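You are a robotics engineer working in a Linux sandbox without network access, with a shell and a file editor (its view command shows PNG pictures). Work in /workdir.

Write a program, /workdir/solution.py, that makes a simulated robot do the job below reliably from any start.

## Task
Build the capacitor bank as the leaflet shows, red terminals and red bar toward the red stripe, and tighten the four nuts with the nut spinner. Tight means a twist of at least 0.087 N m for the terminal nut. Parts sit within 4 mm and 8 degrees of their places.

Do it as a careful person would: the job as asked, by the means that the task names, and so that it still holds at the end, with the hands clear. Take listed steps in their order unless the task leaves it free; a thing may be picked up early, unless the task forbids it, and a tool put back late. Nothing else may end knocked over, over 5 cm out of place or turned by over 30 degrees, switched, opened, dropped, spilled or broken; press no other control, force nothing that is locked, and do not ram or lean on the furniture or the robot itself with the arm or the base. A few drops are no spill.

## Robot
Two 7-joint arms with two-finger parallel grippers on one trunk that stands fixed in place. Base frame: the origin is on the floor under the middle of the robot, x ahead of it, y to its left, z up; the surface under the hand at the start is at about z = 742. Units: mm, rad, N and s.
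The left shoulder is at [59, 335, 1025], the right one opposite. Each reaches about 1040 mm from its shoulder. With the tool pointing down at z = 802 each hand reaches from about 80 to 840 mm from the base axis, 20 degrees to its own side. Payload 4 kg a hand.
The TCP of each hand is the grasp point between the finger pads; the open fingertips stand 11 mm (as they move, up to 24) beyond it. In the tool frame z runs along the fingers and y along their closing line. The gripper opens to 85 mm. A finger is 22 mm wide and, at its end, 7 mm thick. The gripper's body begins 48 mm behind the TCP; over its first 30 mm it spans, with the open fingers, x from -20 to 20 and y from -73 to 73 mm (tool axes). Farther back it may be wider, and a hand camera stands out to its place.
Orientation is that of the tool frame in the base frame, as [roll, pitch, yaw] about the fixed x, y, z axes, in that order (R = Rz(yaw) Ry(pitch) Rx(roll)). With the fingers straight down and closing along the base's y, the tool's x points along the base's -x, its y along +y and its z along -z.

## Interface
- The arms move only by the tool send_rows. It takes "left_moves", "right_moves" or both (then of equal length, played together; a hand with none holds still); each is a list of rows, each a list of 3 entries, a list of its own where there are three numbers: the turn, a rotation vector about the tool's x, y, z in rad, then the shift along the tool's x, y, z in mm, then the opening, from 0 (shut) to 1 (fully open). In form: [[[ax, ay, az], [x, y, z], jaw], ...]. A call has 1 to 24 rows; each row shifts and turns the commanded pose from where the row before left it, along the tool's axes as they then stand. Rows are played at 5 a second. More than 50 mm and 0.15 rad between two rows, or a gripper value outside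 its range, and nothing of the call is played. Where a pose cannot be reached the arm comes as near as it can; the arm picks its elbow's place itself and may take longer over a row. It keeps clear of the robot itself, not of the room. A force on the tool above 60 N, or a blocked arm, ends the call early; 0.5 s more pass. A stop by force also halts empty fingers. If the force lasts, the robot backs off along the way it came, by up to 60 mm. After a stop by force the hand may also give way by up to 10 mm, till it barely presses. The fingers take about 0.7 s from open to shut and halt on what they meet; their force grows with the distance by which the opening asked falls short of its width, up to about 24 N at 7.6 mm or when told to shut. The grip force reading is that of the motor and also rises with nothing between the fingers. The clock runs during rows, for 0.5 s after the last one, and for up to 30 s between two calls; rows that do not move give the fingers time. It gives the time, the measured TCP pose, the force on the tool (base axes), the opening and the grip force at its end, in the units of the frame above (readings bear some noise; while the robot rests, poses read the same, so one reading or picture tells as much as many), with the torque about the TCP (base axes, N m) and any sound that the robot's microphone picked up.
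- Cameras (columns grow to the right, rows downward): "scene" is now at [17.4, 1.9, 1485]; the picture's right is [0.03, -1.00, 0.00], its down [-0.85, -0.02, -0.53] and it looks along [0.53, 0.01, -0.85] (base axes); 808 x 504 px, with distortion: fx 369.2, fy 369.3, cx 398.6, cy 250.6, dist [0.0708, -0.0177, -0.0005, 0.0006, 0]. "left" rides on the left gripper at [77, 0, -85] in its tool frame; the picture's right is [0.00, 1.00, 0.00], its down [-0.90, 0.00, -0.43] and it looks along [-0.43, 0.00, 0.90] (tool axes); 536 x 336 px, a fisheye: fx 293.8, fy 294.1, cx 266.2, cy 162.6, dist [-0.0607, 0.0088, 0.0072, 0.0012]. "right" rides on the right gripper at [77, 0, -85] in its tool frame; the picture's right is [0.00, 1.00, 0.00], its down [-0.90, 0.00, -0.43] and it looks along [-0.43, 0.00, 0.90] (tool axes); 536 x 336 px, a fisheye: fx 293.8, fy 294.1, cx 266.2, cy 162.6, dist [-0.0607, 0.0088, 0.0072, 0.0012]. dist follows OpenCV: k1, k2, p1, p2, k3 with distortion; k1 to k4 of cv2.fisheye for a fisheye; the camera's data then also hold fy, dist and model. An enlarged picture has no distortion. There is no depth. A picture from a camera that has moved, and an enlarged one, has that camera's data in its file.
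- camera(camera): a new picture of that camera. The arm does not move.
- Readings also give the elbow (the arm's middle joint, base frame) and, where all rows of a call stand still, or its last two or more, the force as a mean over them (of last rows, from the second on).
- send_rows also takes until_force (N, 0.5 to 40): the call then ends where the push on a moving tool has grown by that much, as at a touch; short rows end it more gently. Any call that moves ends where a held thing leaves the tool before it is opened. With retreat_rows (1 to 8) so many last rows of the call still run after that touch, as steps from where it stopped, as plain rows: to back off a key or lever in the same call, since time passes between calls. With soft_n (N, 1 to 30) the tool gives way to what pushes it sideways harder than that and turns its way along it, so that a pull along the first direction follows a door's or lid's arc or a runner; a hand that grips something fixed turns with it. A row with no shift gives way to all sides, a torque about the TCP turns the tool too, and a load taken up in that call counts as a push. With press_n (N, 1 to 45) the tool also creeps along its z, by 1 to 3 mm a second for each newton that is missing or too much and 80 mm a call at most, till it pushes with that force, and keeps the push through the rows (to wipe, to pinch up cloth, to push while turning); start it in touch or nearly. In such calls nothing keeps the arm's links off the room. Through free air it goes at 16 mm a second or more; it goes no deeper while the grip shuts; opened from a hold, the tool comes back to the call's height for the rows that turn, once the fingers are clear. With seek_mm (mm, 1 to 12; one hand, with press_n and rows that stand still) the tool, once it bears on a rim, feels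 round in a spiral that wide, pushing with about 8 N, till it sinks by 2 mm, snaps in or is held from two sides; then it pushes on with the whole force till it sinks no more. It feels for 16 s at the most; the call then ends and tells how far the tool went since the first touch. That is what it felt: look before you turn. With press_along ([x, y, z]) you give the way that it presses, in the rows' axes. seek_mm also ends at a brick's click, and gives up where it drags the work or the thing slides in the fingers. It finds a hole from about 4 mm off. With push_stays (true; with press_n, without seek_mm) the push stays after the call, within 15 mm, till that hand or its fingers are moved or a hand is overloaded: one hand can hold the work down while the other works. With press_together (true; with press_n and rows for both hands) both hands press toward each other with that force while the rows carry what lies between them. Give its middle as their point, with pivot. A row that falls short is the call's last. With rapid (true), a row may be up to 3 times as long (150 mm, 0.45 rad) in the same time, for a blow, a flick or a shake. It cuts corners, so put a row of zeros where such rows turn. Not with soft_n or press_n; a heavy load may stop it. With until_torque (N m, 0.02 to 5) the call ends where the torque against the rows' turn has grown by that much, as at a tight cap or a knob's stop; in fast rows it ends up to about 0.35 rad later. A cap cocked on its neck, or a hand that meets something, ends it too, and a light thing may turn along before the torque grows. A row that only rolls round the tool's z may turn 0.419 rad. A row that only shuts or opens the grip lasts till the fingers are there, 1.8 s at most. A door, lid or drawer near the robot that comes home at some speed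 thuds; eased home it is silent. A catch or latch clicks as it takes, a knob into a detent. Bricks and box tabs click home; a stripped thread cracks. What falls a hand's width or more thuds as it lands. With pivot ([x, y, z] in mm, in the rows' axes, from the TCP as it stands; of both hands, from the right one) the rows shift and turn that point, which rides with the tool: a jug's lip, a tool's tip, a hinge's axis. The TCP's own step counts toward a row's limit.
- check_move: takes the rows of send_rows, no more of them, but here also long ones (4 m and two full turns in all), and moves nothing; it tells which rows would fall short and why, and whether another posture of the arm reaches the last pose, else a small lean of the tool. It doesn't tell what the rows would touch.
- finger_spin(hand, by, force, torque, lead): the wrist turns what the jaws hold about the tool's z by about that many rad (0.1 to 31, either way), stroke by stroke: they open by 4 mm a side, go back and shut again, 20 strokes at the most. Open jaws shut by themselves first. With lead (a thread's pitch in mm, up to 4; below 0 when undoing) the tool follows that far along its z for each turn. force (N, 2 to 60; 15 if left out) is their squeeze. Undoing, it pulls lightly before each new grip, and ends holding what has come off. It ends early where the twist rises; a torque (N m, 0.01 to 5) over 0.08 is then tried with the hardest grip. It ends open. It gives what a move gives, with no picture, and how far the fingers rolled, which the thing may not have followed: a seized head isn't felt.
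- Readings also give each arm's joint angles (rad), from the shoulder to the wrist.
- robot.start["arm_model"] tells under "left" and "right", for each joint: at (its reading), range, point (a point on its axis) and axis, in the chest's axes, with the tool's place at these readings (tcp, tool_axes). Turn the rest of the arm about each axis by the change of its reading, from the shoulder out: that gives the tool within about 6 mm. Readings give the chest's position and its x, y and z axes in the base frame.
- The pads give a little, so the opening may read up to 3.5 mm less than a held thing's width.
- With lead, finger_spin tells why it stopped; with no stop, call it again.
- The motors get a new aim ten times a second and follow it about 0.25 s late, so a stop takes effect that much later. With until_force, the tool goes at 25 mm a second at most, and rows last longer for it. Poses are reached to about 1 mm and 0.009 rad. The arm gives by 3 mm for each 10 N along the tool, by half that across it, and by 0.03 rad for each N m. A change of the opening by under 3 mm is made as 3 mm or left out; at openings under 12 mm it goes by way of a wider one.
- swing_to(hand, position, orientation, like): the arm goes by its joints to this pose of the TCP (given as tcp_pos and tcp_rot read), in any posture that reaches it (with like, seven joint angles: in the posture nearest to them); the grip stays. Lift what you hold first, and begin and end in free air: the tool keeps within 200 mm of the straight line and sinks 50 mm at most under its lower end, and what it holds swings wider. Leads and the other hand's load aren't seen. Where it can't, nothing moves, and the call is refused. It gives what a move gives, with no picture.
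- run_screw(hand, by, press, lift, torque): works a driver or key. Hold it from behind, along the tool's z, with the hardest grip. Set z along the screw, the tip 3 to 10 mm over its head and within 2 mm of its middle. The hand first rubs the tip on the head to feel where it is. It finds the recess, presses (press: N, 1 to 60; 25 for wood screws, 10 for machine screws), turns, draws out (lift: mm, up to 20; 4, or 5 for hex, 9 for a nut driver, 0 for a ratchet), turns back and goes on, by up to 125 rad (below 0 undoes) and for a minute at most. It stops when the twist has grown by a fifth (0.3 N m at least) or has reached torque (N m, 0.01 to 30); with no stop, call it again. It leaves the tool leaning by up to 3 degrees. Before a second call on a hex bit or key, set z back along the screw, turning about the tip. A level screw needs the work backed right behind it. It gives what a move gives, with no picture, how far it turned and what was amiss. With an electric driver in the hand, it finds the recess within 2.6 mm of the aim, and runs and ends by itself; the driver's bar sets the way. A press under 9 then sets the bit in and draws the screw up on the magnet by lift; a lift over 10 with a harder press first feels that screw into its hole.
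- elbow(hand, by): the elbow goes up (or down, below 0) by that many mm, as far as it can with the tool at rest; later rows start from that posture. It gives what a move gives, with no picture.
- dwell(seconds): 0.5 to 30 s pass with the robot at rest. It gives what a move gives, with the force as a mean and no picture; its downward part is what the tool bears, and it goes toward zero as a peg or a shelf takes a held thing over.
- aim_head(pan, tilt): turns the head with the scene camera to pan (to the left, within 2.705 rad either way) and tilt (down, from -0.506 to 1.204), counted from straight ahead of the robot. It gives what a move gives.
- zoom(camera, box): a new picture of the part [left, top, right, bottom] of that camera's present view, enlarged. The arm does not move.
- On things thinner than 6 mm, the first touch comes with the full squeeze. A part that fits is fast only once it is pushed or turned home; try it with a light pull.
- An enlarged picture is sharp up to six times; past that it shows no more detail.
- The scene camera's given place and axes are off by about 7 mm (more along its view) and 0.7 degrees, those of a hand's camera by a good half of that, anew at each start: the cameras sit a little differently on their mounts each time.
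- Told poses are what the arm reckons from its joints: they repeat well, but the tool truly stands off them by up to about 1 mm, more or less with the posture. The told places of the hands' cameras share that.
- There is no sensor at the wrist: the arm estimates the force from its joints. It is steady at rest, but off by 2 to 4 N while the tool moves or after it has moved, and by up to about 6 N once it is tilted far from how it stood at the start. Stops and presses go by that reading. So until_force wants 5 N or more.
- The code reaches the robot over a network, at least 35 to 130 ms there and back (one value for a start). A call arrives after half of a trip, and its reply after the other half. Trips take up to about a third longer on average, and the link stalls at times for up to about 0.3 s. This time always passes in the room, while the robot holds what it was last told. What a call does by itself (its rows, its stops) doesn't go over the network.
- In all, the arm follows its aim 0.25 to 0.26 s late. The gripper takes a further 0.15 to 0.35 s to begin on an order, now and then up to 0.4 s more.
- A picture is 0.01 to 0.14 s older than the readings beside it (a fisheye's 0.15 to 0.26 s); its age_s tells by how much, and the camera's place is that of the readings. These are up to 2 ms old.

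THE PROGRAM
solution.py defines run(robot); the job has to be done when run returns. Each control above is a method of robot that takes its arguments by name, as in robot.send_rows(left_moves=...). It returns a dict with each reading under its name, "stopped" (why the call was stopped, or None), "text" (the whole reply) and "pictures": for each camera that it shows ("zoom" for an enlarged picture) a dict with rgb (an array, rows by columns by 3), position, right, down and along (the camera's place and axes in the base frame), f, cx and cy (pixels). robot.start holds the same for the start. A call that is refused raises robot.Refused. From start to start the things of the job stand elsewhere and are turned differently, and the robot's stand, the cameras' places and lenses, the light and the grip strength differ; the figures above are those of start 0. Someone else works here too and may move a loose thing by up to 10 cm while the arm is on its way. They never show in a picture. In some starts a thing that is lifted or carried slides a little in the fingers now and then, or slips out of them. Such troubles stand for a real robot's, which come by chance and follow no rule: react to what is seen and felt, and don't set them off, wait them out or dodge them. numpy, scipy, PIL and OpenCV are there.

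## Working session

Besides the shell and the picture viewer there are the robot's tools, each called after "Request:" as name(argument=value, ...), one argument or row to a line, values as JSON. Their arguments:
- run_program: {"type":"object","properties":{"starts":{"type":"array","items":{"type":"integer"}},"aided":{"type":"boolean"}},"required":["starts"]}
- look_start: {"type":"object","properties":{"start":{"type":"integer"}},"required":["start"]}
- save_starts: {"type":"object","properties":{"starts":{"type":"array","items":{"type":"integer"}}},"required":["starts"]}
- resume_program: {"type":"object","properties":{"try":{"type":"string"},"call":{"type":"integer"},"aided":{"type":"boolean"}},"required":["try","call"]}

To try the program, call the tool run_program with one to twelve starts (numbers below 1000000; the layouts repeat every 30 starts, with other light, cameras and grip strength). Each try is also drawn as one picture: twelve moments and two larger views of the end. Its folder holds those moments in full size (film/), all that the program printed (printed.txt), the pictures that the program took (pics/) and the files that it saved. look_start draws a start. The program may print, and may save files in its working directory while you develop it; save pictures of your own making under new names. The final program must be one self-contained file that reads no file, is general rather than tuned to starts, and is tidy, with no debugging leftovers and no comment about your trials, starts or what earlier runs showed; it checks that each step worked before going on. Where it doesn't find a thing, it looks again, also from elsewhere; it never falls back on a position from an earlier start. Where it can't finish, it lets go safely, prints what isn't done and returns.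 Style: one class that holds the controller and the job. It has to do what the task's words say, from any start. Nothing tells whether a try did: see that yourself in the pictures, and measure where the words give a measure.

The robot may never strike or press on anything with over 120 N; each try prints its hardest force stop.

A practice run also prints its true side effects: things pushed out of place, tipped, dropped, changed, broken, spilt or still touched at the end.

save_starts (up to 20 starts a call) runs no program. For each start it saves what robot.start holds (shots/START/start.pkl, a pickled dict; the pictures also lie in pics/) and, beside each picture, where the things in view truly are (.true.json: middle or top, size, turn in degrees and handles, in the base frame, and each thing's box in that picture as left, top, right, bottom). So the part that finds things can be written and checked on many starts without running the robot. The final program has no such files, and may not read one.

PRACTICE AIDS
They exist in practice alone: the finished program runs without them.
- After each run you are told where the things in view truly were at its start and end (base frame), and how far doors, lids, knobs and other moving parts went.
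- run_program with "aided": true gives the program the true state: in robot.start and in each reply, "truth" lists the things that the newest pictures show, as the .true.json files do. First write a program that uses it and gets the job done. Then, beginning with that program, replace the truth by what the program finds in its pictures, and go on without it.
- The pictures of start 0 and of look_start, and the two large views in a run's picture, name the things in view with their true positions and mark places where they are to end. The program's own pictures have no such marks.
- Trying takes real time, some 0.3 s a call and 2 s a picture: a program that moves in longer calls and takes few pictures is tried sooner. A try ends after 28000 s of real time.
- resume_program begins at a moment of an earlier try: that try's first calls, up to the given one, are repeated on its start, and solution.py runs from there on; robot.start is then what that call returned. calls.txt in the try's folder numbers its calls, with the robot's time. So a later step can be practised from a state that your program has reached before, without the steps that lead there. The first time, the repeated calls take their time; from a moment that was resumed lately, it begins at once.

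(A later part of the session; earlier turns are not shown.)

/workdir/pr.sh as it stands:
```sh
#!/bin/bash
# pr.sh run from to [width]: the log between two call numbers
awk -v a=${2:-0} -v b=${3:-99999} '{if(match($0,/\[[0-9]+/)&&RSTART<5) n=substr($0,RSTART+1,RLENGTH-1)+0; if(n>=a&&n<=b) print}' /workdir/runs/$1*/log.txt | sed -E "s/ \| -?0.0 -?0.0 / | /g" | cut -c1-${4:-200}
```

```bash
cd /workdir && grep -v "fit \|check_hold\|sees\|candidates" runs/022_start161/log.txt | cut -c1-190 | sed -n 12,140p | grep -v "^ *\[[0-9]*\] send_rows" | head -110
```

```text
[503 t811 r1293] take_spinner -> left
[511 t826 r1330] approach left (463.4 -16.9 1037.8 | 180.0 0.0 119.1) 6 3 -> 16.13 F [-1.0, 1.4, 1.0] w 29.3
   [512] lengthen 1.0 -> [  1.6   -3.11 195.29]
   [530] lengthen -0.8 -> [  1.27  -2.75 194.48]
[543 t875 r1499] stroke nut 1 L(0.1 -1.0 9.0) t8.8 t2.3 T(-1.1 -0.7 -0.8)-0.00 U5.18,0.02,-0.2 P0.2 U5.03,-0.03,0.2 P0.4 U4.88,-0.04,-0.2 P0.8 U4.73,0.04,-0.1 P0.6 idle 0.00 z 841.7 842/102 
   [550] lengthen -0.1 -> [  1.27  -2.75 194.41]
[563 t915 r1627] stroke nut 1 L(0.3 0.7 9.2) t8.9 t8.8 t8.5 t8.0 t-0.1 U5.18,-0.06,-0.1 P-0.0 U5.03,0.10,-0.1 P-0.0 U4.88,-0.13,-0.2 P0.4 U4.73,0.09,-0.1 P0.4 idle -0.04 z 840.8 841/-137 pla
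[571 t937 r1700] stroke nut 1 L(0.5 -0.4 8.2) t8.0 t8.1 t8.0 t8.0 t7.8 idle -0.05 z 840.0 840/-31 plate(476,-17,756|-94,0) False 
   [578] lengthen -0.0 -> [  1.27  -2.75 194.39]
[591 t981 r1850] stroke nut 1 L(-0.3 0.1 7.4) t7.2 t7.4 t6.8 t0.2 T(0.7 -0.6 -0.0)0.12 U5.18,0.24,-0.1 P-0.3 U5.02,0.11,-0.2 P0.0 U4.88,0.09,-0.2 P0.5 U4.72,0.02,-0.1 P0.4 idle -0.06 z 839.1
   [610] lengthen -0.1 -> [  1.85  -0.02 194.28]
[623 t1044 r2060] stroke nut 1 L(-0.1 0.3 6.7) t6.2 t0.1 T(0.4 -0.4 -0.1)0.19 U5.18,0.19,-0.1 P0.0 U5.03,0.09,0.0 P0.4 U4.88,0.20,0.1 P0.3 U4.73,0.24,0.1 P0.5 idle -0.05 z 838.2 839/-139 pla
   [630] lengthen -0.0 -> [  1.85  -0.02 194.28]
[643 t1086 r2215] stroke nut 1 L(-0.3 0.4 6.3) t6.1 t6.0 t5.6 t0.0 T(1.8 -0.3 -0.0)0.09 U5.18,0.06,-0.0 P-0.1 U5.03,0.19,-0.0 P0.1 U4.88,0.12,0.1 P0.2 U4.73,0.23,-0.1 P0.4 idle -0.04 z 837.3
[662 t1126 r2352] stroke nut 1 L(-0.1 0.2 5.7) t5.4 t5.1 t-0.2 T(1.3 -1.3 0.0)0.11 U5.18,0.07,0.0 P0.2 U5.02,0.07,0.1 P0.4 U4.87,0.34,-0.1 P0.5 U4.73,0.01,-0.1 P0.1 idle -0.04 z 836.5 838/10
   [685] lengthen -0.3 -> [  1.85  -0.02 193.99]
[698 t1180 r2501] stroke nut 1 L(-0.0 -0.5 4.5) t4.4 t2.0 T(0.0 1.1 -0.1)@2.51!0.07 0.11 0.07 0.25 0.29 0.11 0.25 -0.01 0.29 0.27 0.15 0.14 0.14 0.34 0.29 0.28 0.18 0.14 0.29 U2.94,-0.08,-0.
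=== MARK nut 1 call 699 t 1180.8 r 2503
plate(476,-17,756|-94,0) capacitor(478,14,795|-105,0) capacitor(474,-48,795|-96,0) barrier(476,-17,838|85,0) red bar(465,-15,846|-95,0) blue bar(487,-18,846|86,0) nut(468,17,837|-6,0) nut(48
[699 t1181 r2503] take_spinner -> left
[707 t1196 r2538] approach left (461.4 -18.5 1037.5 | 180.0 0.0 119.1) 6 3 -> 16.00 F [-0.4, 0.7, 1.0] w 29.3
   [708] lengthen 0.9 -> [  2.05  -0.51 194.9 ]
   [726] lengthen -0.8 -> [  1.61  -0.61 194.09]
[739 t1244 r2687] stroke nut 2 L(0.6 0.2 9.4) t2.5 t-0.7 T(-0.1 -1.5 -0.8)0.12 U5.18,0.09,-0.1 P0.8 U5.03,0.16,0.1 P0.5 U4.88,-0.00,-0.1 P0.6 U4.73,-0.01,-0.1 P0.6 idle -0.03 z 841.7 844/-83
   [746] lengthen -0.1 -> [  1.61  -0.61 193.99]
[759 t1286 r2820] stroke nut 2 L(-0.3 2.4 9.6) t9.2 t9.3 t6.7 t-0.1 T(1.1 -0.9 -0.1)0.14 U5.18,-0.20,0.1 P-0.1 U5.02,0.04,-0.1 P0.2 U4.87,-0.05,0.2 P0.3 U4.73,0.10,-0.0 P0.3 idle -0.03 z 840
[767 t1309 r2887] stroke nut 2 L(0.1 0.0 8.9) t8.8 t8.4 t8.4 t8.0 t4.1 idle -0.03 z 840.0 841/118 plate(476,-17,756|-94,0) False 
[775 t1330 r2953] stroke nut 2 L(-0.1 0.3 7.9) t8.0 t7.9 t7.6 t7.5 t7.1 idle -0.03 z 839.1 840/-168 plate(476,-17,756|-94,0) False 
   [803] lengthen -3.3 -> [  0.09  -0.27 190.69]
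[816 t1398 r3181] stroke nut 2 L(0.2 -0.1 3.9) t3.6 t3.4 t-0.1 T(1.1 0.4 -3.4)@3.99!0.02 0.03 0.33 0.06 0.10 0.19 0.08 -0.02 T(-0.3 -0.7 -3.3)0.10 U5.18,0.12,-0.1 P0.2 U5.04,-0.03,-0.3 P0.4 
   [826] lengthen -0.3 -> [  0.09  -0.27 190.39]
[839 t1444 r3348] stroke nut 2 L(-0.1 0.1 6.1) t5.7 t1.8 T(-0.9 -0.4 -0.5)@4.28!0.06 0.07 0.03 0.04 0.16 T(1.1 -0.8 -0.3)0.22 U5.18,0.16,-0.1 P0.3 U5.02,0.21,-0.2 P0.1 U4.88,0.07,0.0 P0.6 U4
   [844] lengthen -0.2 -> [  0.09  -0.27 190.19]
[857 t1484 r3495] stroke nut 2 L(0.4 0.0 6.1) t5.7 t-0.1 T(0.4 -0.9 -0.2)0.22 U5.18,-0.09,0.3 P0.6 U5.02,0.08,0.2 P0.4 U4.88,0.01,0.2 P0.2 U4.73,0.22,0.2 P0.6 idle -0.02 z 836.5 838/-140 pla
[896 t1543 r3722] stroke nut 2 L(-0.1 -0.2 5.0) t4.9 t2.2 T(-0.3 -0.2 0.3)@4.22!0.28 0.13 -0.02 0.25 0.13 0.00 T(-0.4 -0.3 0.3)@4.48!0.01 0.00 0.08 0.04 0.17 T(0.4 0.4 0.1)@4.91!0.20 0.06 0.
=== MARK nut 2 call 897 t 1543.6 r 3724
plate(476,-16,756|-95,0) capacitor(478,14,795|-101,0) capacitor(474,-47,795|-91,0) barrier(476,-17,838|87,0) red bar(465,-16,846|-95,0) blue bar(488,-17,846|86,0) nut(467,16,837|-2,0) nut(48
[897 t1544 r3724] take_spinner -> left
[905 t1564 r3764] approach left (460.4 -17.8 1033.7 | 180.0 0.0 119.1) 6 3 -> 15.80 F [-0.7, 0.9, 0.5] w 29.3
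   [906] lengthen 0.7 -> [  0.94  -0.05 190.89]
   [929] lengthen -0.5 -> [  0.44  -0.4  190.4 ]
[942 t1618 r3939] stroke nut 3 L(0.8 1.0 9.5) t6.0 t-0.3 T(-0.1 -0.5 -0.5)@3.07!0.10 0.05 0.03 0.07 0.11 T(-0.5 -0.6 -0.5)0.11 U5.18,0.22,-0.0 P-0.1 U5.03,0.11,-0.0 P-0.0 U4.88,-0.02,-0.2 P0
[950 t1639 r4011] stroke nut 3 L(0.7 0.3 9.1) t8.9 t8.9 t8.8 t8.5 t8.5 idle 0.00 z 840.8 841/-61 plate(476,-16,756|-95,0) False 
[958 t1660 r4086] stroke nut 3 L(0.8 -0.0 5.6) t5.6 t5.4 t5.2 t5.2 t4.9 idle -0.00 z 840.0 840/22 plate(476,-16,756|-95,0) False 
[988 t1718 r4263] stroke nut 3 L(-0.4 0.5 1.2) T(0.3 -1.0 0.3)0.04 U5.17,-0.00,0.3 P0.5 U5.02,0.07,0.2 P0.6 U4.87,-0.06,0.4 P0.3 U4.72,-0.02,0.2 P0.6 idle 0.01 z 839.1 840/116 plate(476,-16,
   [991] lengthen -0.6 -> [  1.9   -0.21 189.79]
[1004 t1756 r4398] stroke nut 3 L(-0.4 -0.7 0.4) T(0.4 -1.8 -0.6)0.05 U5.18,0.10,0.0 P-6.0 U5.02,0.03,-6.4 P-6.4 U4.88,0.08,-6.0 P-6.4 U4.73,0.09,-6.4 P-6.3 idle 0.01 z 838.2 839/-173 plate(
   [1024] lengthen -8.1 -> [  1.9   -0.21 181.68]
[1037 t1814 r4638] stroke nut 3 L(-0.3 -0.9 -1.1) T(1.2 6.3 -6.7)@2.19!-0.03 0.14 0.11 0.20 -0.02 0.04 T(-13.5 -20.4 -8.6)@4.36!-0.04 0.12 0.24 0.01 0.23 0.33 0.18 0.20 0.03 -0.01 0.12 T(3.1
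[1045 t1835 r4722] stroke nut 3 L(-0.7 -0.2 7.6) t7.8 t5.9 t6.2 t5.6 t5.8 idle 0.01 z 836.5 839/101 plate(477,-17,756|-95,0) False 
   [1085] lengthen -0.1 -> [ -5.94   4.34 181.43]
[1098 t1914 r5018] stroke nut 3 L(-0.2 0.4 5.4) t0.1 T(0.5 -2.2 0.1)@2.60!0.06 0.15 0.16 0.19 0.12 -0.11 T(-1.5 0.6 -0.2)@3.31!0.13 0.17 0.07 0.02 0.15 -0.03 T(-0.5 -0.0 0.1)@4.01!-0.08 -0.1
[1107 t1942 r5112] stroke nut 3 L(-0.0 0.2 5.2) t4.8 t4.9 t4.6 t4.8 t4.6 idle 0.01 z 834.7 837/13 plate(477,-17,756|-95,0) False 
   [1122] lengthen -0.1 -> [ -5.94   4.34 181.28]
[1135 t1995 r5297] stroke nut 3 L(0.6 0.2 4.8) t4.7 t4.7 t0.2 T(-1.5 -0.3 0.0)@3.82!0.12 0.04 0.23 0.29 0.17 0.13 0.23 0.37 0.31 U3.85,0.29,0.1 P1.3 U3.69,0.20,-0.1 P0.1 U3.55,0.13,-0.0 P-0.
=== MARK nut 3 call 1136 t 1995.7 r 5301
plate(478,-17,756|-95,0) capacitor(481,15,800|-102,3) capacitor(475,-47,803|-94,3) barrier(478,-14,844|85,3) red bar(467,-13,853|-96,3) blue bar(489,-15,853|84,3) nut(470,19,843|-2,3) nut(48
[1136 t1996 r5301] take_spinner -> left
[1144 t2014 r5342] approach left (454.3 -12.8 1024.8 | 180.0 0.0 119.1) 6 3 -> 15.50 F [-0.3, 1.5, 0.2] w 28.8
   [1145] lengthen 0.4 -> [ -6.46   2.89 181.73]
   [1163] lengthen -0.3 -> [ -6.53   2.41 181.42]
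[1176 t2063 r5500] stroke nut 4 L(-0.1 0.8 8.9) t-0.5 T(0.2 -0.5 -0.3)-0.01 U5.18,-0.03,-0.1 P-0.1 U5.02,-0.01,-0.1 P-0.0 U4.87,0.14,-0.0 P-0.0 U4.72,0.15,-0.2 P0.1 idle 0.01 z 841.7 842/104
[1185 t2090 r5584] stroke nut 4 L(0.5 -0.9 9.0) t8.7 t8.4 t8.4 t8.5 t7.9 idle 0.01 z 840.8 841/-178 plate(477,-18,756|-95,0) False 
[1214 t2147 r5769] stroke nut 4 L(1.6 0.3 7.9) t7.8 t7.6 t4.9 t-0.0 T(4.8 -5.2 -0.0)@5.00!0.03 0.05 0.29 0.21 0.17 0.12 -0.08 -0.11 T(-0.5 -0.7 0.8)0.01 U5.18,0.17,0.5 P0.9 U5.03,0.25,0.1 P0
   [1220] lengthen -5.9 -> [ -6.53   2.41 175.48]
[1233 t2194 r5939] stroke nut 4 L(1.1 -1.6 12.5) t-0.0 T(9.9 -6.3 -5.9)0.08 U5.18,-0.02,-0.3 P0.8 U5.02,0.01,-0.4 P0.5 U4.88,0.16,-0.4 P0.0 U4.72,-0.04,-0.4 P-0.4 idle 0.02 z 839.1 - plate(4
>>> Trouble: the nut 4 is not seen on its stud
[1257 t2233 r6024] clear_hands -> None
[1261 t2239 r6037] sight left plate [475.48 -17.44 741.71] -> True
[1265 t2251 r6056] confirm left nut 4 (488.4 29.0 841.7 | 0.0 0.0 -90.9) -> True
[1265 t2251 r6056] take_spinner -> left
[1273 t2268 r6088] approach left (462.5 -4.7 1019.1 | 180.0 0.0 120.5) 6 3 -> 21.57 F [0.2, -0.2, 1.6] w 28.8
   [1274] lengthen 6.5 -> [  3.73   0.22 182.11]
   [1290] lengthen -1.0 -> [  0.81   0.21 181.19]
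[1303 t2316 r6217] stroke nut 4 L(0.1 -0.0 -0.0) T(0.4 -0.5 -1.0)-0.01 U5.18,0.07,-0.0 P0.4 U5.02,0.06,-0.1 P0.0 U4.87,-0.10,0.2 P0.2 U4.73,0.22,0.2 P0.3 idle 0.02 z 841.7 840/106 plate(476,
[1311 t2336 r6274] stroke nut 4 L(0.3 -0.6 7.8) t7.8 t7.7 t6.9 t6.9 t6.8 idle 0.02 z 840.8 839/7 plate(476,-1,756|-91,0) False 
[1323 t2362 r6342] stroke nut 4 L(-0.5 -0.1 7.8) t6.6 T(1.0 0.6 6.6)@2.30!0.15 -0.03 0.01 0.04 0.06 t6.2 t6.4 t6.4 idle 0.02 z 840.0 839/-177 plate(476,-1,756|-91,0) False 
   [1346] lengthen -0.1 -> [  5.87  -0.21 181.  ]
[1359 t2428 r6526] stroke nut 4 L(0.3 -0.7 6.2) T(0.3 -0.1 0.1)@0.74!0.04 -0.00 0.14 -0.08 0.04 T(0.3 -0.4 -0.1)0.05 U5.18,0.10,0.2 P0.2 U5.03,0.05,0.0 P0.2 U4.87,0.07,0.0 P0.0 U4.72,0.04,0.
[1372 t2466 r6639] stroke nut 4 L(0.8 0.1 5.7) t0.2 T(0.2 0.2 0.2)0.25 U5.18,-0.05,0.1 P0.0 U5.03,0.19,0.0 P5.0 idle 0.02 z 838.2 837/28 plate(476,-1,756|-91,0) True 
   [1385] lengthen -0.0 -> [  5.87  -0.21 180.98]
[1398 t2514 r6786] stroke nut 4 L(0.4 0.3 4.9) t2.7 T(0.5 -0.6 1.7)@1.87!-0.05 0.08 0.21 0.16 0.27 0.28 0.29 0.29 0.36 U1.89,0.12,0.1 P0.1 U1.73,0.18,-0.0 P0.1 U1.58,0.21,0.0 P0.1 U1.43,-0.0
=== MARK nut 4 call 1399 t 2514.9 r 6788
plate(476,-1,756|-91,0) capacitor(477,30,795|-97,0) capacitor(476,-32,795|-89,0) barrier(477,-1,838|88,0) red bar(466,-1,846|-92,0) blue bar(488,-2,846|88,0) nut(467,31,837|3,0) nut(487,-32,
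```

```bash
cd /workdir && grep -E "stroke |MARK|>>>|lengthen|capacitor\(" runs/024_start188/log.txt | sed -n '/MARK straighten (.capacitor 2/,$p' | sed -E 's/ plate\(/ (/; s/ r[0-9]+\]/]/' | cut -c1-260 | head -70
```

```text
=== MARK straighten ('capacitor 2',) True call 503 t 806.7 r 1599
   [548] lengthen 1.4 -> [ -0.42  -2.43 183.67]
[566 t918] stroke nut 1 842/-31 L(0.0 0.6 9.0) T(-0.2 -0.5 8.2)-0.08 idle 0.12 842/17 (314,-8,756|23,0) False 
[572 t936] stroke nut 1 842/17 L(-0.0 0.6 8.3) T(0.2 -1.0 7.2)-0.03 idle 0.12 841/65 (314,-8,756|23,0) False 
[592 t971] stroke nut 1 841/65 L(-0.5 0.6 7.3) T(-0.3 -1.0 6.3)-0.00 idle 0.14 840/114 (314,-8,756|23,0) False 
[611 t1004] stroke nut 1 840/114 L(0.4 -1.0 6.2) T(-0.0 -1.8 5.2)-0.02 idle 0.15 839/161 (314,-8,756|23,0) False 
[630 t1037] stroke nut 1 839/161 L(-0.2 -0.3 5.4) T(-0.5 -0.7 4.2)-0.10 idle 0.16 838/-151 (314,-9,756|23,0) False 
   [648] lengthen -1.0 -> [ -0.04   0.29 182.66]
[650 t1072] stroke nut 1 838/-151 L(-0.0 0.7 4.6) T(-0.0 0.4 -1.0)0.16 U<-35> idle 0.16 837/-35 (314,-9,756|23,0) True 
[665 t1097] stroke nut 1 837/-35 L(0.3 0.1 6.8) T(-0.2 -0.1 1.8)@1.94!0.03 0.30:-75 0.24:-77 0.17:-79 0.24:-80 0.25:-83 0.22:-85 0.17:-87 U<-87> up11.2<837/-87> P6.4 idle 0.15 837/-87 (314,-9,756|23,0) True TIGHT
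=== MARK tighten ('nut 1',) True call 666 t 1098.3 r 2237
   [675] lengthen 2.2 -> [  0.88  -0.72 184.86]
   [691] lengthen -1.0 -> [ -0.34  -0.54 183.86]
[693 t1140] stroke nut 2 - L(0.1 -0.4 -0.5) T(-0.7 -0.5 -1.0)0.10 U<> idle 0.15 - (314,-9,756|23,0) True 
[698 t1158] stroke nut 2 - L(-0.5 0.4 9.5) T(-0.5 -0.3 8.1)-0.09 idle 0.15 - (314,-9,756|23,0) False 
[703 t1176] stroke nut 2 - L(-0.7 -0.7 8.6) T(-0.2 -1.2 7.5)0.03 idle 0.15 - (314,-9,756|23,0) False 
[722 t1210] stroke nut 2 - L(-0.6 -0.7 7.6) T(0.1 -0.5 6.6)-0.03 idle 0.15 - (314,-9,756|23,0) False 
[741 t1244] stroke nut 2 - L(0.4 0.5 11.5) T(-0.4 0.2 10.2)0.05 idle 0.15 - (314,-9,756|23,0) False 
[761 t1279] stroke nut 2 - L(-0.4 0.6 10.4) T(0.1 0.7 9.1)0.08 idle 0.15 - (314,-9,756|23,0) False 
[790 t1320] stroke nut 2 - L(-0.3 -0.2 9.5) T(1.1 -0.6 4.9)@2.29!-0.12 -0.06: 0.24: 0.30: 0.34: 0.39: 0.31: 0.33: U<> up13.9<-> P9.4 idle 0.15 - (314,-9,756|22,0) False TIGHT
=== MARK tighten ('nut 2',) True call 791 t 1320.7 r 2885
   [800] lengthen 5.3 -> [  0.56  -0.71 189.16]
   [816] lengthen -0.7 -> [ -0.2   -0.64 188.46]
[818 t1361] stroke nut 3 - L(-0.1 -1.0 9.3) T(1.0 -1.2 -0.7)-0.01 U<> idle 0.16 - (314,-9,756|22,0) True 
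[823 t1379] stroke nut 3 - L(0.2 0.4 9.2) T(0.9 -1.7 8.0)0.04 idle 0.16 - (314,-9,756|22,0) False 
[828 t1397] stroke nut 3 - L(-0.3 -0.1 8.5) T(0.1 -1.7 7.2)-0.02 idle 0.16 - (314,-9,756|22,0) False 
[849 t1433] stroke nut 3 - L(-0.0 -0.0 6.9) T(0.0 -1.0 0.1)0.03 U<> idle 0.16 - (314,-9,756|22,0) True 
[855 t1453] stroke nut 3 - L(-0.5 -0.3 6.7) T(-0.3 -1.6 5.5)0.08 idle 0.16 - (314,-9,756|22,0) False 
[861 t1472] stroke nut 3 - L(-0.1 0.5 7.4) T(-0.7 -0.7 6.3)0.00 idle 0.16 - (314,-9,756|22,0) False 
[906 t1536] stroke nut 3 - L(0.4 0.5 5.0) T(0.4 -0.6 4.2)@1.05!0.03 0.26: 0.30: 0.22: 0.30: 0.32: 0.38: 0.38: U<> up8.7<-> P2.1 up1.9<-> U<> up8.8<-> P3.1 up3.1<-> U<> up8.8<-> P2.4 up2.2<-> U<> up7.9<-> P1.9 up1.7<-> U<> up8.1<-> P6.0 idle 0.16 - (317,-9,756|
=== MARK tighten ('nut 3',) True call 907 t 1536.6 r 3488
   [916] lengthen 2.0 -> [  4.34  -1.03 190.46]
   [932] lengthen -0.4 -> [  3.95  -1.54 190.05]
[934 t1575] stroke nut 4 - L(-0.3 -0.0 -0.4) T(0.1 -0.4 -0.4)0.11 U<> idle 0.16 - (317,-9,756|23,0) True 
   [940] lengthen -0.3 -> [  3.95  -1.54 189.77]
[942 t1603] stroke nut 4 - L(0.4 -0.1 7.6) T(-0.3 -0.8 -0.3)-0.05 U<> idle 0.16 - (317,-9,756|23,0) True 
[949 t1627] stroke nut 4 - L(0.6 -0.3 8.0) T(0.2 0.5 6.8)-0.12 idle 0.16 - (317,-9,756|23,0) False 
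   [955] lengthen -0.2 -> [  3.95  -1.54 189.55]
[957 t1655] stroke nut 4 - L(-0.3 0.8 6.5) T(-0.2 0.1 -0.2)-0.01 U<> idle 0.15 - (317,-9,756|23,0) True 
[978 t1692] stroke nut 4 - L(-0.0 -0.2 0.2) T(-0.6 -0.5 0.2)0.00 U<> idle 0.16 - (317,-9,756|23,0) True 
[985 t1716] stroke nut 4 - L(0.1 -0.1 9.8) T(0.5 0.4 6.2)0.02 idle 0.16 - (317,-9,756|23,0) False 
[992 t1742] stroke nut 4 - L(1.2 0.4 6.3) T(0.8 -0.5 6.2)-0.02 idle 0.15 - (317,-9,756|23,0) False 
[1013 t1781] stroke nut 4 - L(0.6 -1.1 6.1) T(0.1 -1.3 6.1)-0.03 idle 0.16 - (317,-9,756|23,0) False 
[1043 t1823] stroke nut 4 - L(-0.1 0.3 2.6) T(1.0 0.5 2.7)@0.66!-0.06 0.10: 0.22: 0.27: 0.33: 0.39: 0.33: 0.19: U<> up10.6<-> P5.2 idle 0.16 - (317,-9,756|24,0) False TIGHT
=== MARK tighten ('nut 4',) True call 1044 t 1824.2 r 4354
=== MARK lay_spinner_back () True call 1076 t 1884.4 r 4479
>>> Trouble: the plate or the nut 1 or the nut 4 is not seen in its place
>>> Trouble: the plate or the nut 1 or the nut 4 is not seen in its place
=== MARK straighten ('capacitor 1',) False call 1150 t 1973.4 r 4636
=== MARK finish () True call 1154 t 1981.7 r 4648
>>> Not done: straightening the capacitor 1; straightening the capacitor 2
```

View /workdir/runs/024_start188/film.png

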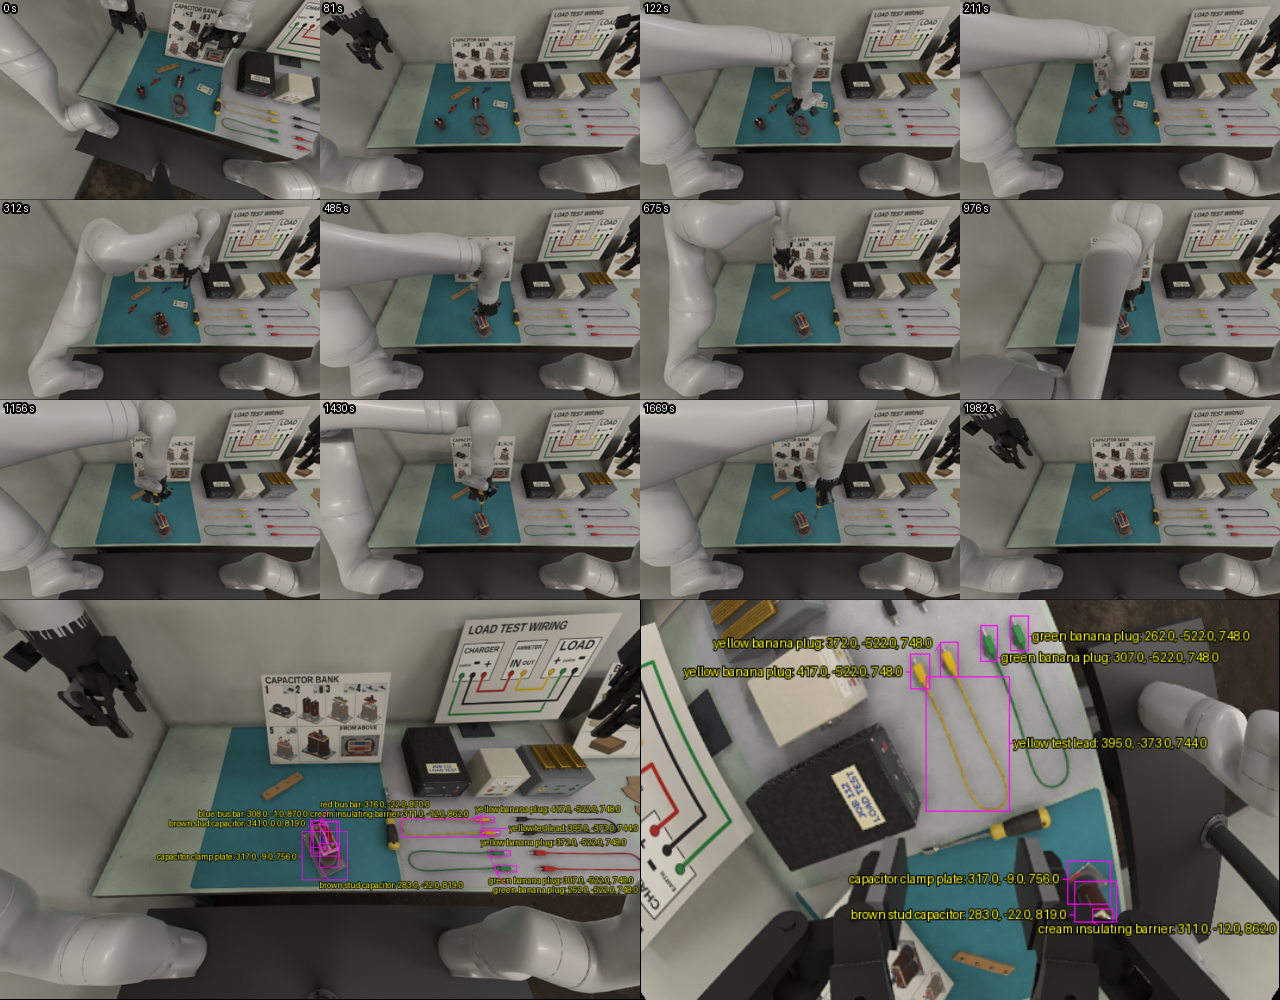

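```bash
cd /workdir && ls runs/024_start186 | head -20 | tr '\n' ' '; sed -n 880,900p runs/024_start186/calls.txt | cut -c1-260; ls runs/024_start186/pics | tail -3
```

```text
calls.txt f0010_plate.jpg f0037_plate.jpg f0069_capacitor.jpg f0074_capacitor.jpg f0083_capacitor.jpg f0087_plate.jpg f0092_capacitor.jpg f0101_capacitor.jpg f0106_capacitor.jpg f0111_capacitor.jpg f0120_capacitor.jpg f0124_plate.jpg f0129_capacitor.jpg f0136_capacitor.jpg f0141_barrier.jpg f0146_barrier.jpg f0153_barrier.jpg f0157_capacitor.jpg f0159_capacitor.jpg 880 1538.4 s send_rows
881 1540.0 s send_rows
882 1541.7 s send_rows
883 1542.5 s send_rows
884 1544.9 s send_rows
885 1546.0 s dwell
886 1548.0 s send_rows
887 1555.5 s swing_to
888 1556.6 s dwell
889 1556.7 s zoom
890 1557.8 s dwell
891 1557.9 s zoom
892 1559.4 s send_rows
893 1561.8 s send_rows
894 1563.2 s send_rows
895 1565.1 s send_rows
896 1566.0 s swing_to
897 1567.0 s dwell
898 1567.1 s zoom
899 1568.6 s send_rows
900 1569.7 s swing_to
997_zoom.png
999_zoom.json
999_zoom.png
```

```bash
cd /workdir && ./pr.sh 024_start187 500 562 250
```

```text
   [504] candidates spinner at [ 494. -280.]: 0.96(493,-295,754|0) spinner(516,-293,757|-2,0)
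   [504] fit spinner q=0.73 (495.8 -291.7 755.3 | 0.0 2.2 -2.8) d=(2.6 -11.5 0.1 | 1.2) T:spinner(516,-293,757|-2,0)
   [504] fit spinner q=0.93 (495.7 -292.9 754.2 | 0.0 2.2 -2.1) d=(2.7 2.1 0.1 | 0.1 0.0 -2.1) T:spinner(516,-293,757|-2,0)
[504 t828 r1585] sight right spinner [ 494.  -280.   755.3] -> True
[504 t828 r1585] plan spinner -> [0.37, <right (0.0 0.0 13.5 | 180.0 0.0 0.0) -> (366.6 -326.2 1030.0 | -180.0 0.0 -100.0)>]
   [509] fit spinner q=0.93 (496.2 -293.3 754.2 | 0.0 2.2 -2.3) d=(0.5 -0.4 0.0 | -0.2) T:spinner(516,-293,757|-2,0)
[514 t845 r1604] approach right (496.7 -293.3 767.7 | 180.0 2.2 -2.3) -> 0.55 F [0.2, -0.3, -0.5] w 50.4
[516 t848 r1607] grip right 0 -> 27.20 F [0.7, -0.1, -0.4] w 27.2
   [519] fit spinner q=0.92 (496.2 -293.7 796.8 | -0.0 2.0 -2.4) d=(-0.0 -0.5 -0.7 | -0.0 -0.2 -0.1) T:spinner(516,-294,800|-2,0)
[519 t850 r1612] check_hold right -> (-0.0 0.5 14.2 | 180.0 0.2 0.1) [134.29   0.84  13.72]
[519 t850 r1612] pick spinner <right (0.0 0.0 13.5 | 180.0 0.0 0.0) -> (366.6 -326.2 1030.0 | -180.0 0.0 -100.0)> -> None
   [522] send_rows {} => ['heard: thud', 'stopped in row 13 (right hand): the held thing left the tool'] tighten/take_spinner/move
[523 t864 r1629] grip right 37 -> 36.80 F [0.9, -2.1, 0.3] w 36.8
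>>> Trouble: the spinner has slipped out of the right hand
[527 t872 r1637] clear_hands -> None
   [531] candidates plate at [368. 133.]: 0.80(364,129,742|-4) plate(369,132,756|-5,0)
   [531] fit plate q=0.92 (367.8 132.4 742.5 | -4.8) d=(0.3 -0.1 0.0 | 0.2) T:plate(369,132,756|-5,0)
   [531] fit plate q=0.91 (367.8 132.4 742.5 | -4.8) d=(3.1 3.1 0.0 | -0.8) T:plate(369,132,756|-5,0)
[531 t877 r1646] sight left plate [367.5  132.56 742.49] -> True
   [535] candidates spinner at [411. -66.]: 0.75(498,-163,755|112) spinner(496,-146,754|111,101)
   [535] fit spinner q=0.03 (411.0 -66.2 754.2 | 0.0 2.2 -131.0) d=(-0.0 -0.3 -0.0 | 0.1 0.0 -1.3) T:spinner(496,-146,754|111,101)
   [535] fit spinner q=0.86 (501.2 -164.7 755.8 | -0.0 2.2 113.1) d=(-2.3 -2.3 -0.1 | 1.1) T:spinner(496,-146,754|111,101)
[535 t884 r1656] sight left spinner [411.27 -66.37 754.2 ] -> True
[535 t884 r1656] plan spinner -> [0.33, <right (0.0 0.0 13.5 | 180.0 0.0 0.0) -> (366.6 -326.2 1030.0 | -180.0 0.0 -100.0)>]
   [542] fit spinner q=0.65 (502.0 -164.4 755.8 | 0.0 2.2 113.4) d=(-0.1 -0.8 -0.0 | 0.2) T:spinner(496,-146,754|111,101)
>>> Trouble: the spinner is not where it was
[545 t926 r1705] clear_hands -> None
   [549] candidates plate at [368. 132.]: 0.83(368,129,742|-4) 0.61(324,123,742|12) plate(369,132,756|-5,0)
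   [549] fit plate q=0.93 (367.6 132.6 742.5 | -4.9) d=(-0.2 0.1 0.0 | -0.0) T:plate(369,132,756|-5,0)
[549 t931 r1715] sight left plate [367.8  132.44 742.49] -> True
   [553] candidates spinner at [ 501. -165.]: 0.98(500,-169,755|112) 0.80(534,-249,755|-68) spinner(496,-146,754|111,101)
   [553] fit spinner q=0.94 (500.5 -165.3 755.8 | -0.0 2.2 112.5) d=(-0.4 0.9 -0.0 | -0.6) T:spinner(496,-146,754|111,101)
[553 t936 r1723] sight left spinner [ 501.22 -164.66  755.79] -> True
[553 t936 r1723] plan spinner -> [0.13, <right (0.0 0.0 13.5 | 180.0 0.0 0.0) -> (366.6 -326.2 1030.0 | -180.0 0.0 -100.0)>]
   [560] fit spinner q=0.59 (501.0 -165.0 755.8 | 0.0 2.2 112.4) d=(0.1 -0.6 0.0 | -0.1) T:spinner(496,-146,754|111,101)
>>> Trouble: the spinner is not where it was
```

```bash
cd /workdir && ./pr.sh 024_start181 352 590 210 | grep -v "candidates fallen nut.*:  *nut\|candidates nut.*:  *nut" | head -90
```

```text
   [354] fit nut q=1.00 (560.3 -18.2 758.0 | -83.8) d=(-0.2 -0.1 0.0 | -0.1) T:nut(560,-18,760|-84,0)
[357 t538 r1051] approach left (558.7 -18.4 783.1 | 180.0 0.0 6.2) -> 0.21 F [-0.6, -1.6, 1.8] w 17.9
[359 t540 r1055] grip left 0 -> 9.90 F [0.5, 1.6, 2.0] w 9.9
   [362] fit nut q=1.00 (560.9 -17.9 780.0 | 0.0 -0.4 -83.8) d=(-0.3 0.9 -0.2 | -0.1 -0.1 -0.1) T:nut(560,-18,781|-84,1)
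[362 t542 r1062] check_hold left -> (2.6 -0.3 25.3 | 179.9 0.1 90.1)
[362 t542 r1062] pick nut 3 <left (-0.0 -1.7 25.1 | 180.0 0.0 90.0) -> (387.7 46.8 867.3 | 180.0 0.0 -10.2)> -> None
   [364] swing_to {} => ['heard: thud', 'stopped (left hand): the held thing left the tool'] start_nut/aim/sees/travel/swing
[365 t548 r1075] grip left 19.90 -> 20.00 F [-0.9, -0.2, -0.5] w 20.0
>>> Trouble: the nut 3 has slipped out of the left hand
[368 t556 r1087] clear_hands -> None
   [372] candidates plate at [404.  76.]: 0.83(401,72,741|-104) 0.72(393,32,741|-100) plate(405,76,756|-100,0)
   [372] fit plate q=1.00 (404.5 75.6 741.2 | -100.3) d=(0.0 -0.0 0.0 | -0.0) T:plate(405,76,756|-100,0)
[372 t561 r1097] sight left plate [404.49  75.59 741.25] -> True
   [376] candidates nut at [378. -23.]: 1.00(368,56,749|0) nut(400,109,842|-11,0) nut(409,42,842|-11,0) nut(667,-206,747|-68,90) nut(565,-60,760|-84,0)
   [376] candidates fallen nut at [378. -23.]: 1.02(367,55,749|0) 0.81(321,-108,741|0) 0.80(356,55,749|0) 0.80(354,60,741|0) 0.79(281,-63,741|0) 0.79(353,52,741|0) 0.79(328,-116,741|0) 0.79(429,0,749|0) 0.78(35
[380 t574 r1119] examine left nut 3 [368.85  56.27 749.25] -> False
[384 t576 r1124] examine left nut 3 [367.85  55.27 749.25] -> False
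[388 t581 r1132] examine left nut 3 [ 321.85 -108.73  741.25] -> False
[392 t584 r1139] examine left nut 3 [356.85  55.27 749.25] -> False
[392 t584 r1139] sight left nut 3 [377.85 -22.73 741.25] -> False
   [396] candidates holder at [558.   2.]: 1.02(556,3,741|-84) 0.86(560,-32,741|-84) 0.83(556,39,741|-84) holder(558,3,752|-84,0)
   [396] fit holder q=0.79 (558.3 2.6 742.0 | -83.8) d=(-0.2 0.4 0.0 | -0.2) T:holder(558,3,752|-84,0)
   [396] fit holder q=0.98 (557.5 2.5 741.2 | -83.2) d=(0.9 0.4 0.0 | 0.8) T:holder(558,3,752|-84,0)
[396 t589 r1148] sight left holder [557.95   2.36 742.  ] -> True
   [398] fit nut q=0.50 (562.6 -18.4 757.2 | -84.2) d=(0.3 2.7 0.0 | -1.0) T:nut(565,-60,760|-84,0)
   [400] fit nut q=1.00 (564.8 -60.1 757.2 | -84.0) d=(0.0 -0.1 0.0 | -0.8) T:nut(565,-60,760|-84,0)
[400 t592 r1157] plan nut 3 -> [0.60, <left (-0.0 -1.7 25.1 | 180.0 0.0 90.0) -> (387.6 46.8 867.3 | 180.0 0.0 -10.3)>]
   [405] fit nut q=1.00 (564.5 -59.8 757.2 | -83.8) d=(-0.3 -0.3 0.0 | 0.2) T:nut(565,-60,760|-84,0)
[407 t602 r1172] approach left (562.8 -60.0 782.3 | 180.0 0.0 6.2) -> 0.07 F [-0.1, 0.8, 3.7] w 16.8
[411 t606 r1180] grip left 0 -> 9.90 F [-1.1, 0.0, 0.8] w 9.9
   [414] fit nut q=1.00 (565.1 -59.1 780.4 | -0.1 -0.2 -83.7) d=(-0.0 0.6 0.9 | -0.4 0.1 0.2) T:nut(565,-59,782|-84,1)
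[414 t608 r1187] check_hold left -> (2.3 -0.0 24.1 | 179.6 -0.1 89.8)
[414 t608 r1187] pick nut 3 <left (-0.0 -1.7 25.1 | 180.0 0.0 90.0) -> (387.6 46.8 867.3 | 180.0 0.0 -10.3)> -> None
   [418] fit stud q=0.98 (387.8 47.0 842.2 | -100.3) d=(-0.3 -1.6 -0.0 | -0.0) 
[418 t616 r1211] sees left (387.6 46.8 867.3 | -180.0 0.0 79.7) [stud] -> True
   [423] fit nut q=1.00 (387.5 46.2 867.4 | -0.8 -0.2 -10.0) d=(-0.3 -0.1 0.5 | -0.2 0.0 -0.0) T:nut(388,46,869|-10,1)
[423 t621 r1223] check_hold left -> (2.3 -0.3 23.6 | 179.4 -0.1 89.9)
[428 t625 r1235] approach left (387.7 44.7 861.9 | 180.0 0.0 79.8) 5 -> 4.00 F [-0.2, -0.4, 3.6] w 9.9
[431 t634 r1260] grip left 14.90 -> 15.20 F [0.3, -1.3, 2.1] w 15.2
[436 t640 r1268] approach left (387.7 44.7 865.7 | 180.0 0.0 79.8) 6 -> 0.30 F [0.2, -1.0, 2.2] w 15.2
[437 t642 r1271] grip left 0 -> 9.90 F [0.2, -1.0, 2.2] w 9.9
[439 t650 r1294] grip left 15 -> 15.20 F [-0.1, -0.3, -0.2] w 15.2
   [442] fit nut q=1.00 (388.0 46.9 841.2 | -130.2) d=(0.1 0.2 -0.0 | -29.9) T:nut(388,47,842|-10,0)
[442 t652 r1298] confirm left nut 3 (387.8 47.0 841.2 | -100.3) -> True
=== MARK start_nut ('nut 3',) True call 443 t 653.4 r 1300
   [447] candidates holder at [557.   2.]: 1.02(556,3,741|-84) 0.86(560,-32,741|-84) 0.81(556,39,741|-84) holder(558,3,752|-84,0)
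   [447] fit holder q=1.00 (557.9 2.5 741.2 | -83.7) d=(0.1 0.4 0.0 | -0.5) T:holder(558,3,752|-84,0)
[447 t658 r1308] sight left holder [557.46   2.49 741.25] -> True
   [449] fit nut q=0.30 (565.3 -60.4 757.2 | -87.9) d=(0.3 0.6 0.0 | -4.2) T:nut(667,-206,747|-68,90)
   [451] fit nut q=0.47 (551.1 62.1 757.2 | -97.2) d=(3.0 -0.2 0.0 | -13.4) T:nut(410,42,842|-11,0)
   [453] fit nut q=0.57 (555.9 20.6 757.2 | -75.3) d=(2.7 0.0 0.0 | 8.4) T:nut(410,42,842|-11,0)
   [455] fit nut q=0.37 (560.9 -19.2 757.2 | -93.3) d=(0.9 0.7 0.0 | -9.6) T:nut(410,42,842|-11,0)
   [459] candidates fallen nut at [558.   2.]: 0.83(590,100,741|0) 0.80(543,102,741|0) 0.80(531,102,741|0) 0.79(603,100,741|0) 0.76(539,6,749|0) 0.75(516,120,741|0) nut(400,109,842|-11,0) nut(410,42,842|-11,0) 
[463 t673 r1339] examine left nut 4 [590.85 100.49 741.25] -> False
[467 t676 r1345] examine left nut 4 [543.85 102.49 741.25] -> False
[471 t679 r1350] examine left nut 4 [531.85 102.49 741.25] -> False
[475 t683 r1356] examine left nut 4 [603.85 100.49 741.25] -> False
[475 t683 r1356] sight left nut 4 [557.85   2.49 741.25] -> False
   [479] candidates nut at [404.  76.]: 0.81(352,55,741|0) 0.79(373,143,749|0) 0.79(371,146,741|0) 0.76(344,39,741|0) nut(400,109,842|-11,0) nut(410,42,842|-11,0) nut(667,-206,747|-68,90) nut(388,47,842|-10,0)
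   [479] candidates fallen nut at [404.  76.]: 0.83(377,139,749|0) 0.83(362,52,749|0) 0.82(343,39,741|0) 0.82(346,120,741|0) 0.80(340,103,741|0) 0.80(340,156,741|0) 0.79(308,109,741|0) nut(400,109,842|-11,0) nu
[483 t690 r1369] examine left nut 4 [352.47  55.6  741.25] -> False
[487 t694 r1375] examine left nut 4 [373.47 143.6  749.25] -> False
[491 t697 r1380] examine left nut 4 [371.47 146.6  741.25] -> False
[495 t700 r1386] examine left nut 4 [344.47  39.6  741.25] -> False
[495 t700 r1386] sight left nut 4 [404.47  75.6  741.25] -> False
   [499] candidates nut at [420.  20.]: 0.78(349,85,741|0) nut(400,109,842|-11,0) nut(410,42,842|-11,0) nut(667,-206,747|-68,90) nut(388,47,842|-10,0)
   [499] candidates fallen nut at [420.  20.]: 0.83(354,75,741|0) 0.81(353,83,741|0) 0.80(432,-4,749|0) 0.79(382,73,749|0) 0.78(323,61,741|0) 0.76(339,62,741|0) 0.75(358,10,749|0) nut(400,109,842|-11,0) nut(410
[503 t708 r1396] examine left nut 4 [349.    85.   741.25] -> False
[507 t710 r1402] examine left nut 4 [354.    75.   741.25] -> False
[511 t713 r1407] examine left nut 4 [353.    83.   741.25] -> False
   [515] candidates fallen nut at [432.  -4.]: 0.80(430,-4,749|0) nut(400,109,842|-11,0) nut(410,42,842|-11,0) nut(667,-206,747|-68,90) nut(388,47,842|-10,0)
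[515 t718 r1413] examine left nut 4 [432.    -4.   749.25] -> True
[515 t718 r1413] sight left nut 4 [420.  20. 742.] -> True
[519 t727 r1426] survey nut 4 holder -> None plate(404,75|-100) holder(557,2|-83) nut 4(430,-4|0) leaflet(646,18|-86) spinner(478,-200|-8) 
        truth plate(405,76,756|-100,0) capacitor(399,44,795|-105,0) capacitor(411,106,795|-103,0) barrier(405,75,838|-101,0) red bar(395,78,846|-101,0) blue bar(416,73,846|79,0) nut(400,109,842|-11,0) nut(410,4
[524 t768 r1494] approach left (430.6 -4.4 775.2 | 180.0 0.0 -60.0) -> 0.16 F [1.2, 0.6, 3.5] w 20.0
[526 t770 r1497] grip left 0 -> 0.00 F [1.3, -0.6, 0.7] w 0.0
>>> Trouble: the fingers did not get hold of the nut 4
[527 t772 r1498] grip left 10.00 -> 9.90 F [1.2, -0.7, 0.6] w 9.9
[530 t784 r1511] clear_hands -> None
   [534] candidates plate at [404.  76.]: 0.84(401,70,741|-104) 0.67(391,26,741|-100) 0.60(379,112,741|0) plate(405,76,756|-100,0)
   [534] fit plate q=0.99 (404.4 75.7 741.2 | -100.2) d=(-0.1 -0.1 0.0 | 0.0) T:plate(405,76,756|-100,0)
[534 t789 r1520] sight left plate [404.47  75.6  741.25] -> True
   [538] candidates nut at [431.  -4.]: 0.79(344,44,741|0) 0.75(337,45,741|0) nut(400,109,842|-11,0) nut(410,42,842|-11,0) nut(667,-206,747|-68,90) nut(388,47,842|-10,0)
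   [538] candidates fallen nut at [431.  -4.]: 0.83(350,46,741|0) 0.80(348,-64,741|0) 0.79(374,-89,741|0) 0.79(340,-57,741|0) 0.79(382,-95,741|0) 0.78(431,0,749|0) 0.76(337,29,741|0) 0.76(331,106,741|0) 0.76(32
[542 t801 r1538] examine left nut 4 [344.6   44.6  741.25] -> False
[546 t804 r1543] examine left nut 4 [337.6   45.6  741.25] -> False
[550 t807 r1549] examine left nut 4 [350.6   46.6  741.25] -> False
[554 t810 r1555] examine left nut 4 [348.6  -64.4  741.25] -> False
[554 t810 r1555] sight left nut 4 [430.6   -4.4  749.25] -> False
```

```bash
cd /workdir && ls runs/024_start181/c*.jpg | tr '\n' ' ' | sed 's/runs\/024_start181\///g'; python3 - <<'E'
import cv2,numpy as np
r='runs/024_start181/'
ims=[cv2.imread(r+f) for f in('c0376.jpg','c0515.jpg')]+[cv2.imread('runs/024_start187/'+f) for f in('f0542_spinner.jpg','f0509_spinner.jpg')]
ims=[cv2.resize(i,(600,600)) for i in ims]
cv2.imwrite('/tmp/a.png',np.vstack([np.hstack(ims[:2]),np.hstack(ims[2:])]))
E
```

```text
c0376.jpg c0380.jpg c0384.jpg c0388.jpg c0392.jpg c0459.jpg c0463.jpg c0467.jpg c0471.jpg c0475.jpg c0479.jpg c0483.jpg c0487.jpg c0491.jpg c0495.jpg c0499.jpg c0503.jpg c0507.jpg c0511.jpg c0515.jpg c0538.jpg c0542.jpg c0546.jpg c0550.jpg c0554.jpg c0570.jpg c0574.jpg c0600.jpg c0604.jpg c0608.jpg c0612.jpg c0616.jpg c0632.jpg c0636.jpg c0640.jpg c0644.jpg c0648.jpg c0652.jpg c0656.jpg c0660.jpg c0664.jpg c0668.jpg c0672.jpg c0676.jpg c0680.jpg c0684.jpg c0711.jpg c0715.jpg c0719.jpg c0723.jpg c0727.jpg c0743.jpg c0747.jpg c0751.jpg c0755.jpg c0759.jpg c0763.jpg c0767.jpg c0771.jpg c0775.jpg c0779.jpg c0783.jpg c0787.jpg c0791.jpg c0795.jpg c0799.jpg c0824.jpg c0828.jpg c0832.jpg c0836.jpg c0840.jpg c0856.jpg c0860.jpg c0864.jpg c0868.jpg c0872.jpg c0876.jpg c0880.jpg c0884.jpg c0888.jpg c0892.jpg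 c0896.jpg c0900.jpg c0904.jpg c0908.jpg c0912.jpg c0941.jpg c0945.jpg c0949.jpg c0953.jpg c0957.jpg c0973.jpg c0977.jpg c1003.jpg c1007.jpg c1011.jpg c1015.jpg c1019.jpg c1035.jpg c1039.jpg c1043.jpg c1047.jpg c1051.jpg c1055.jpg c1059.jpg c1063.jpg c1067.jpg c1071.jpg c1075.jpg c1079.jpg c1083.jpg c1087.jpg c1091.jpg c1116.jpg c1120.jpg c1124.jpg c1128.jpg c1132.jpg c1148.jpg c1152.jpg c1156.jpg c1160.jpg c1164.jpg c1168.jpg c1172.jpg c1176.jpg c1180.jpg c1184.jpg c1188.jpg c1192.jpg c1196.jpg c1200.jpg c1204.jpg 
```

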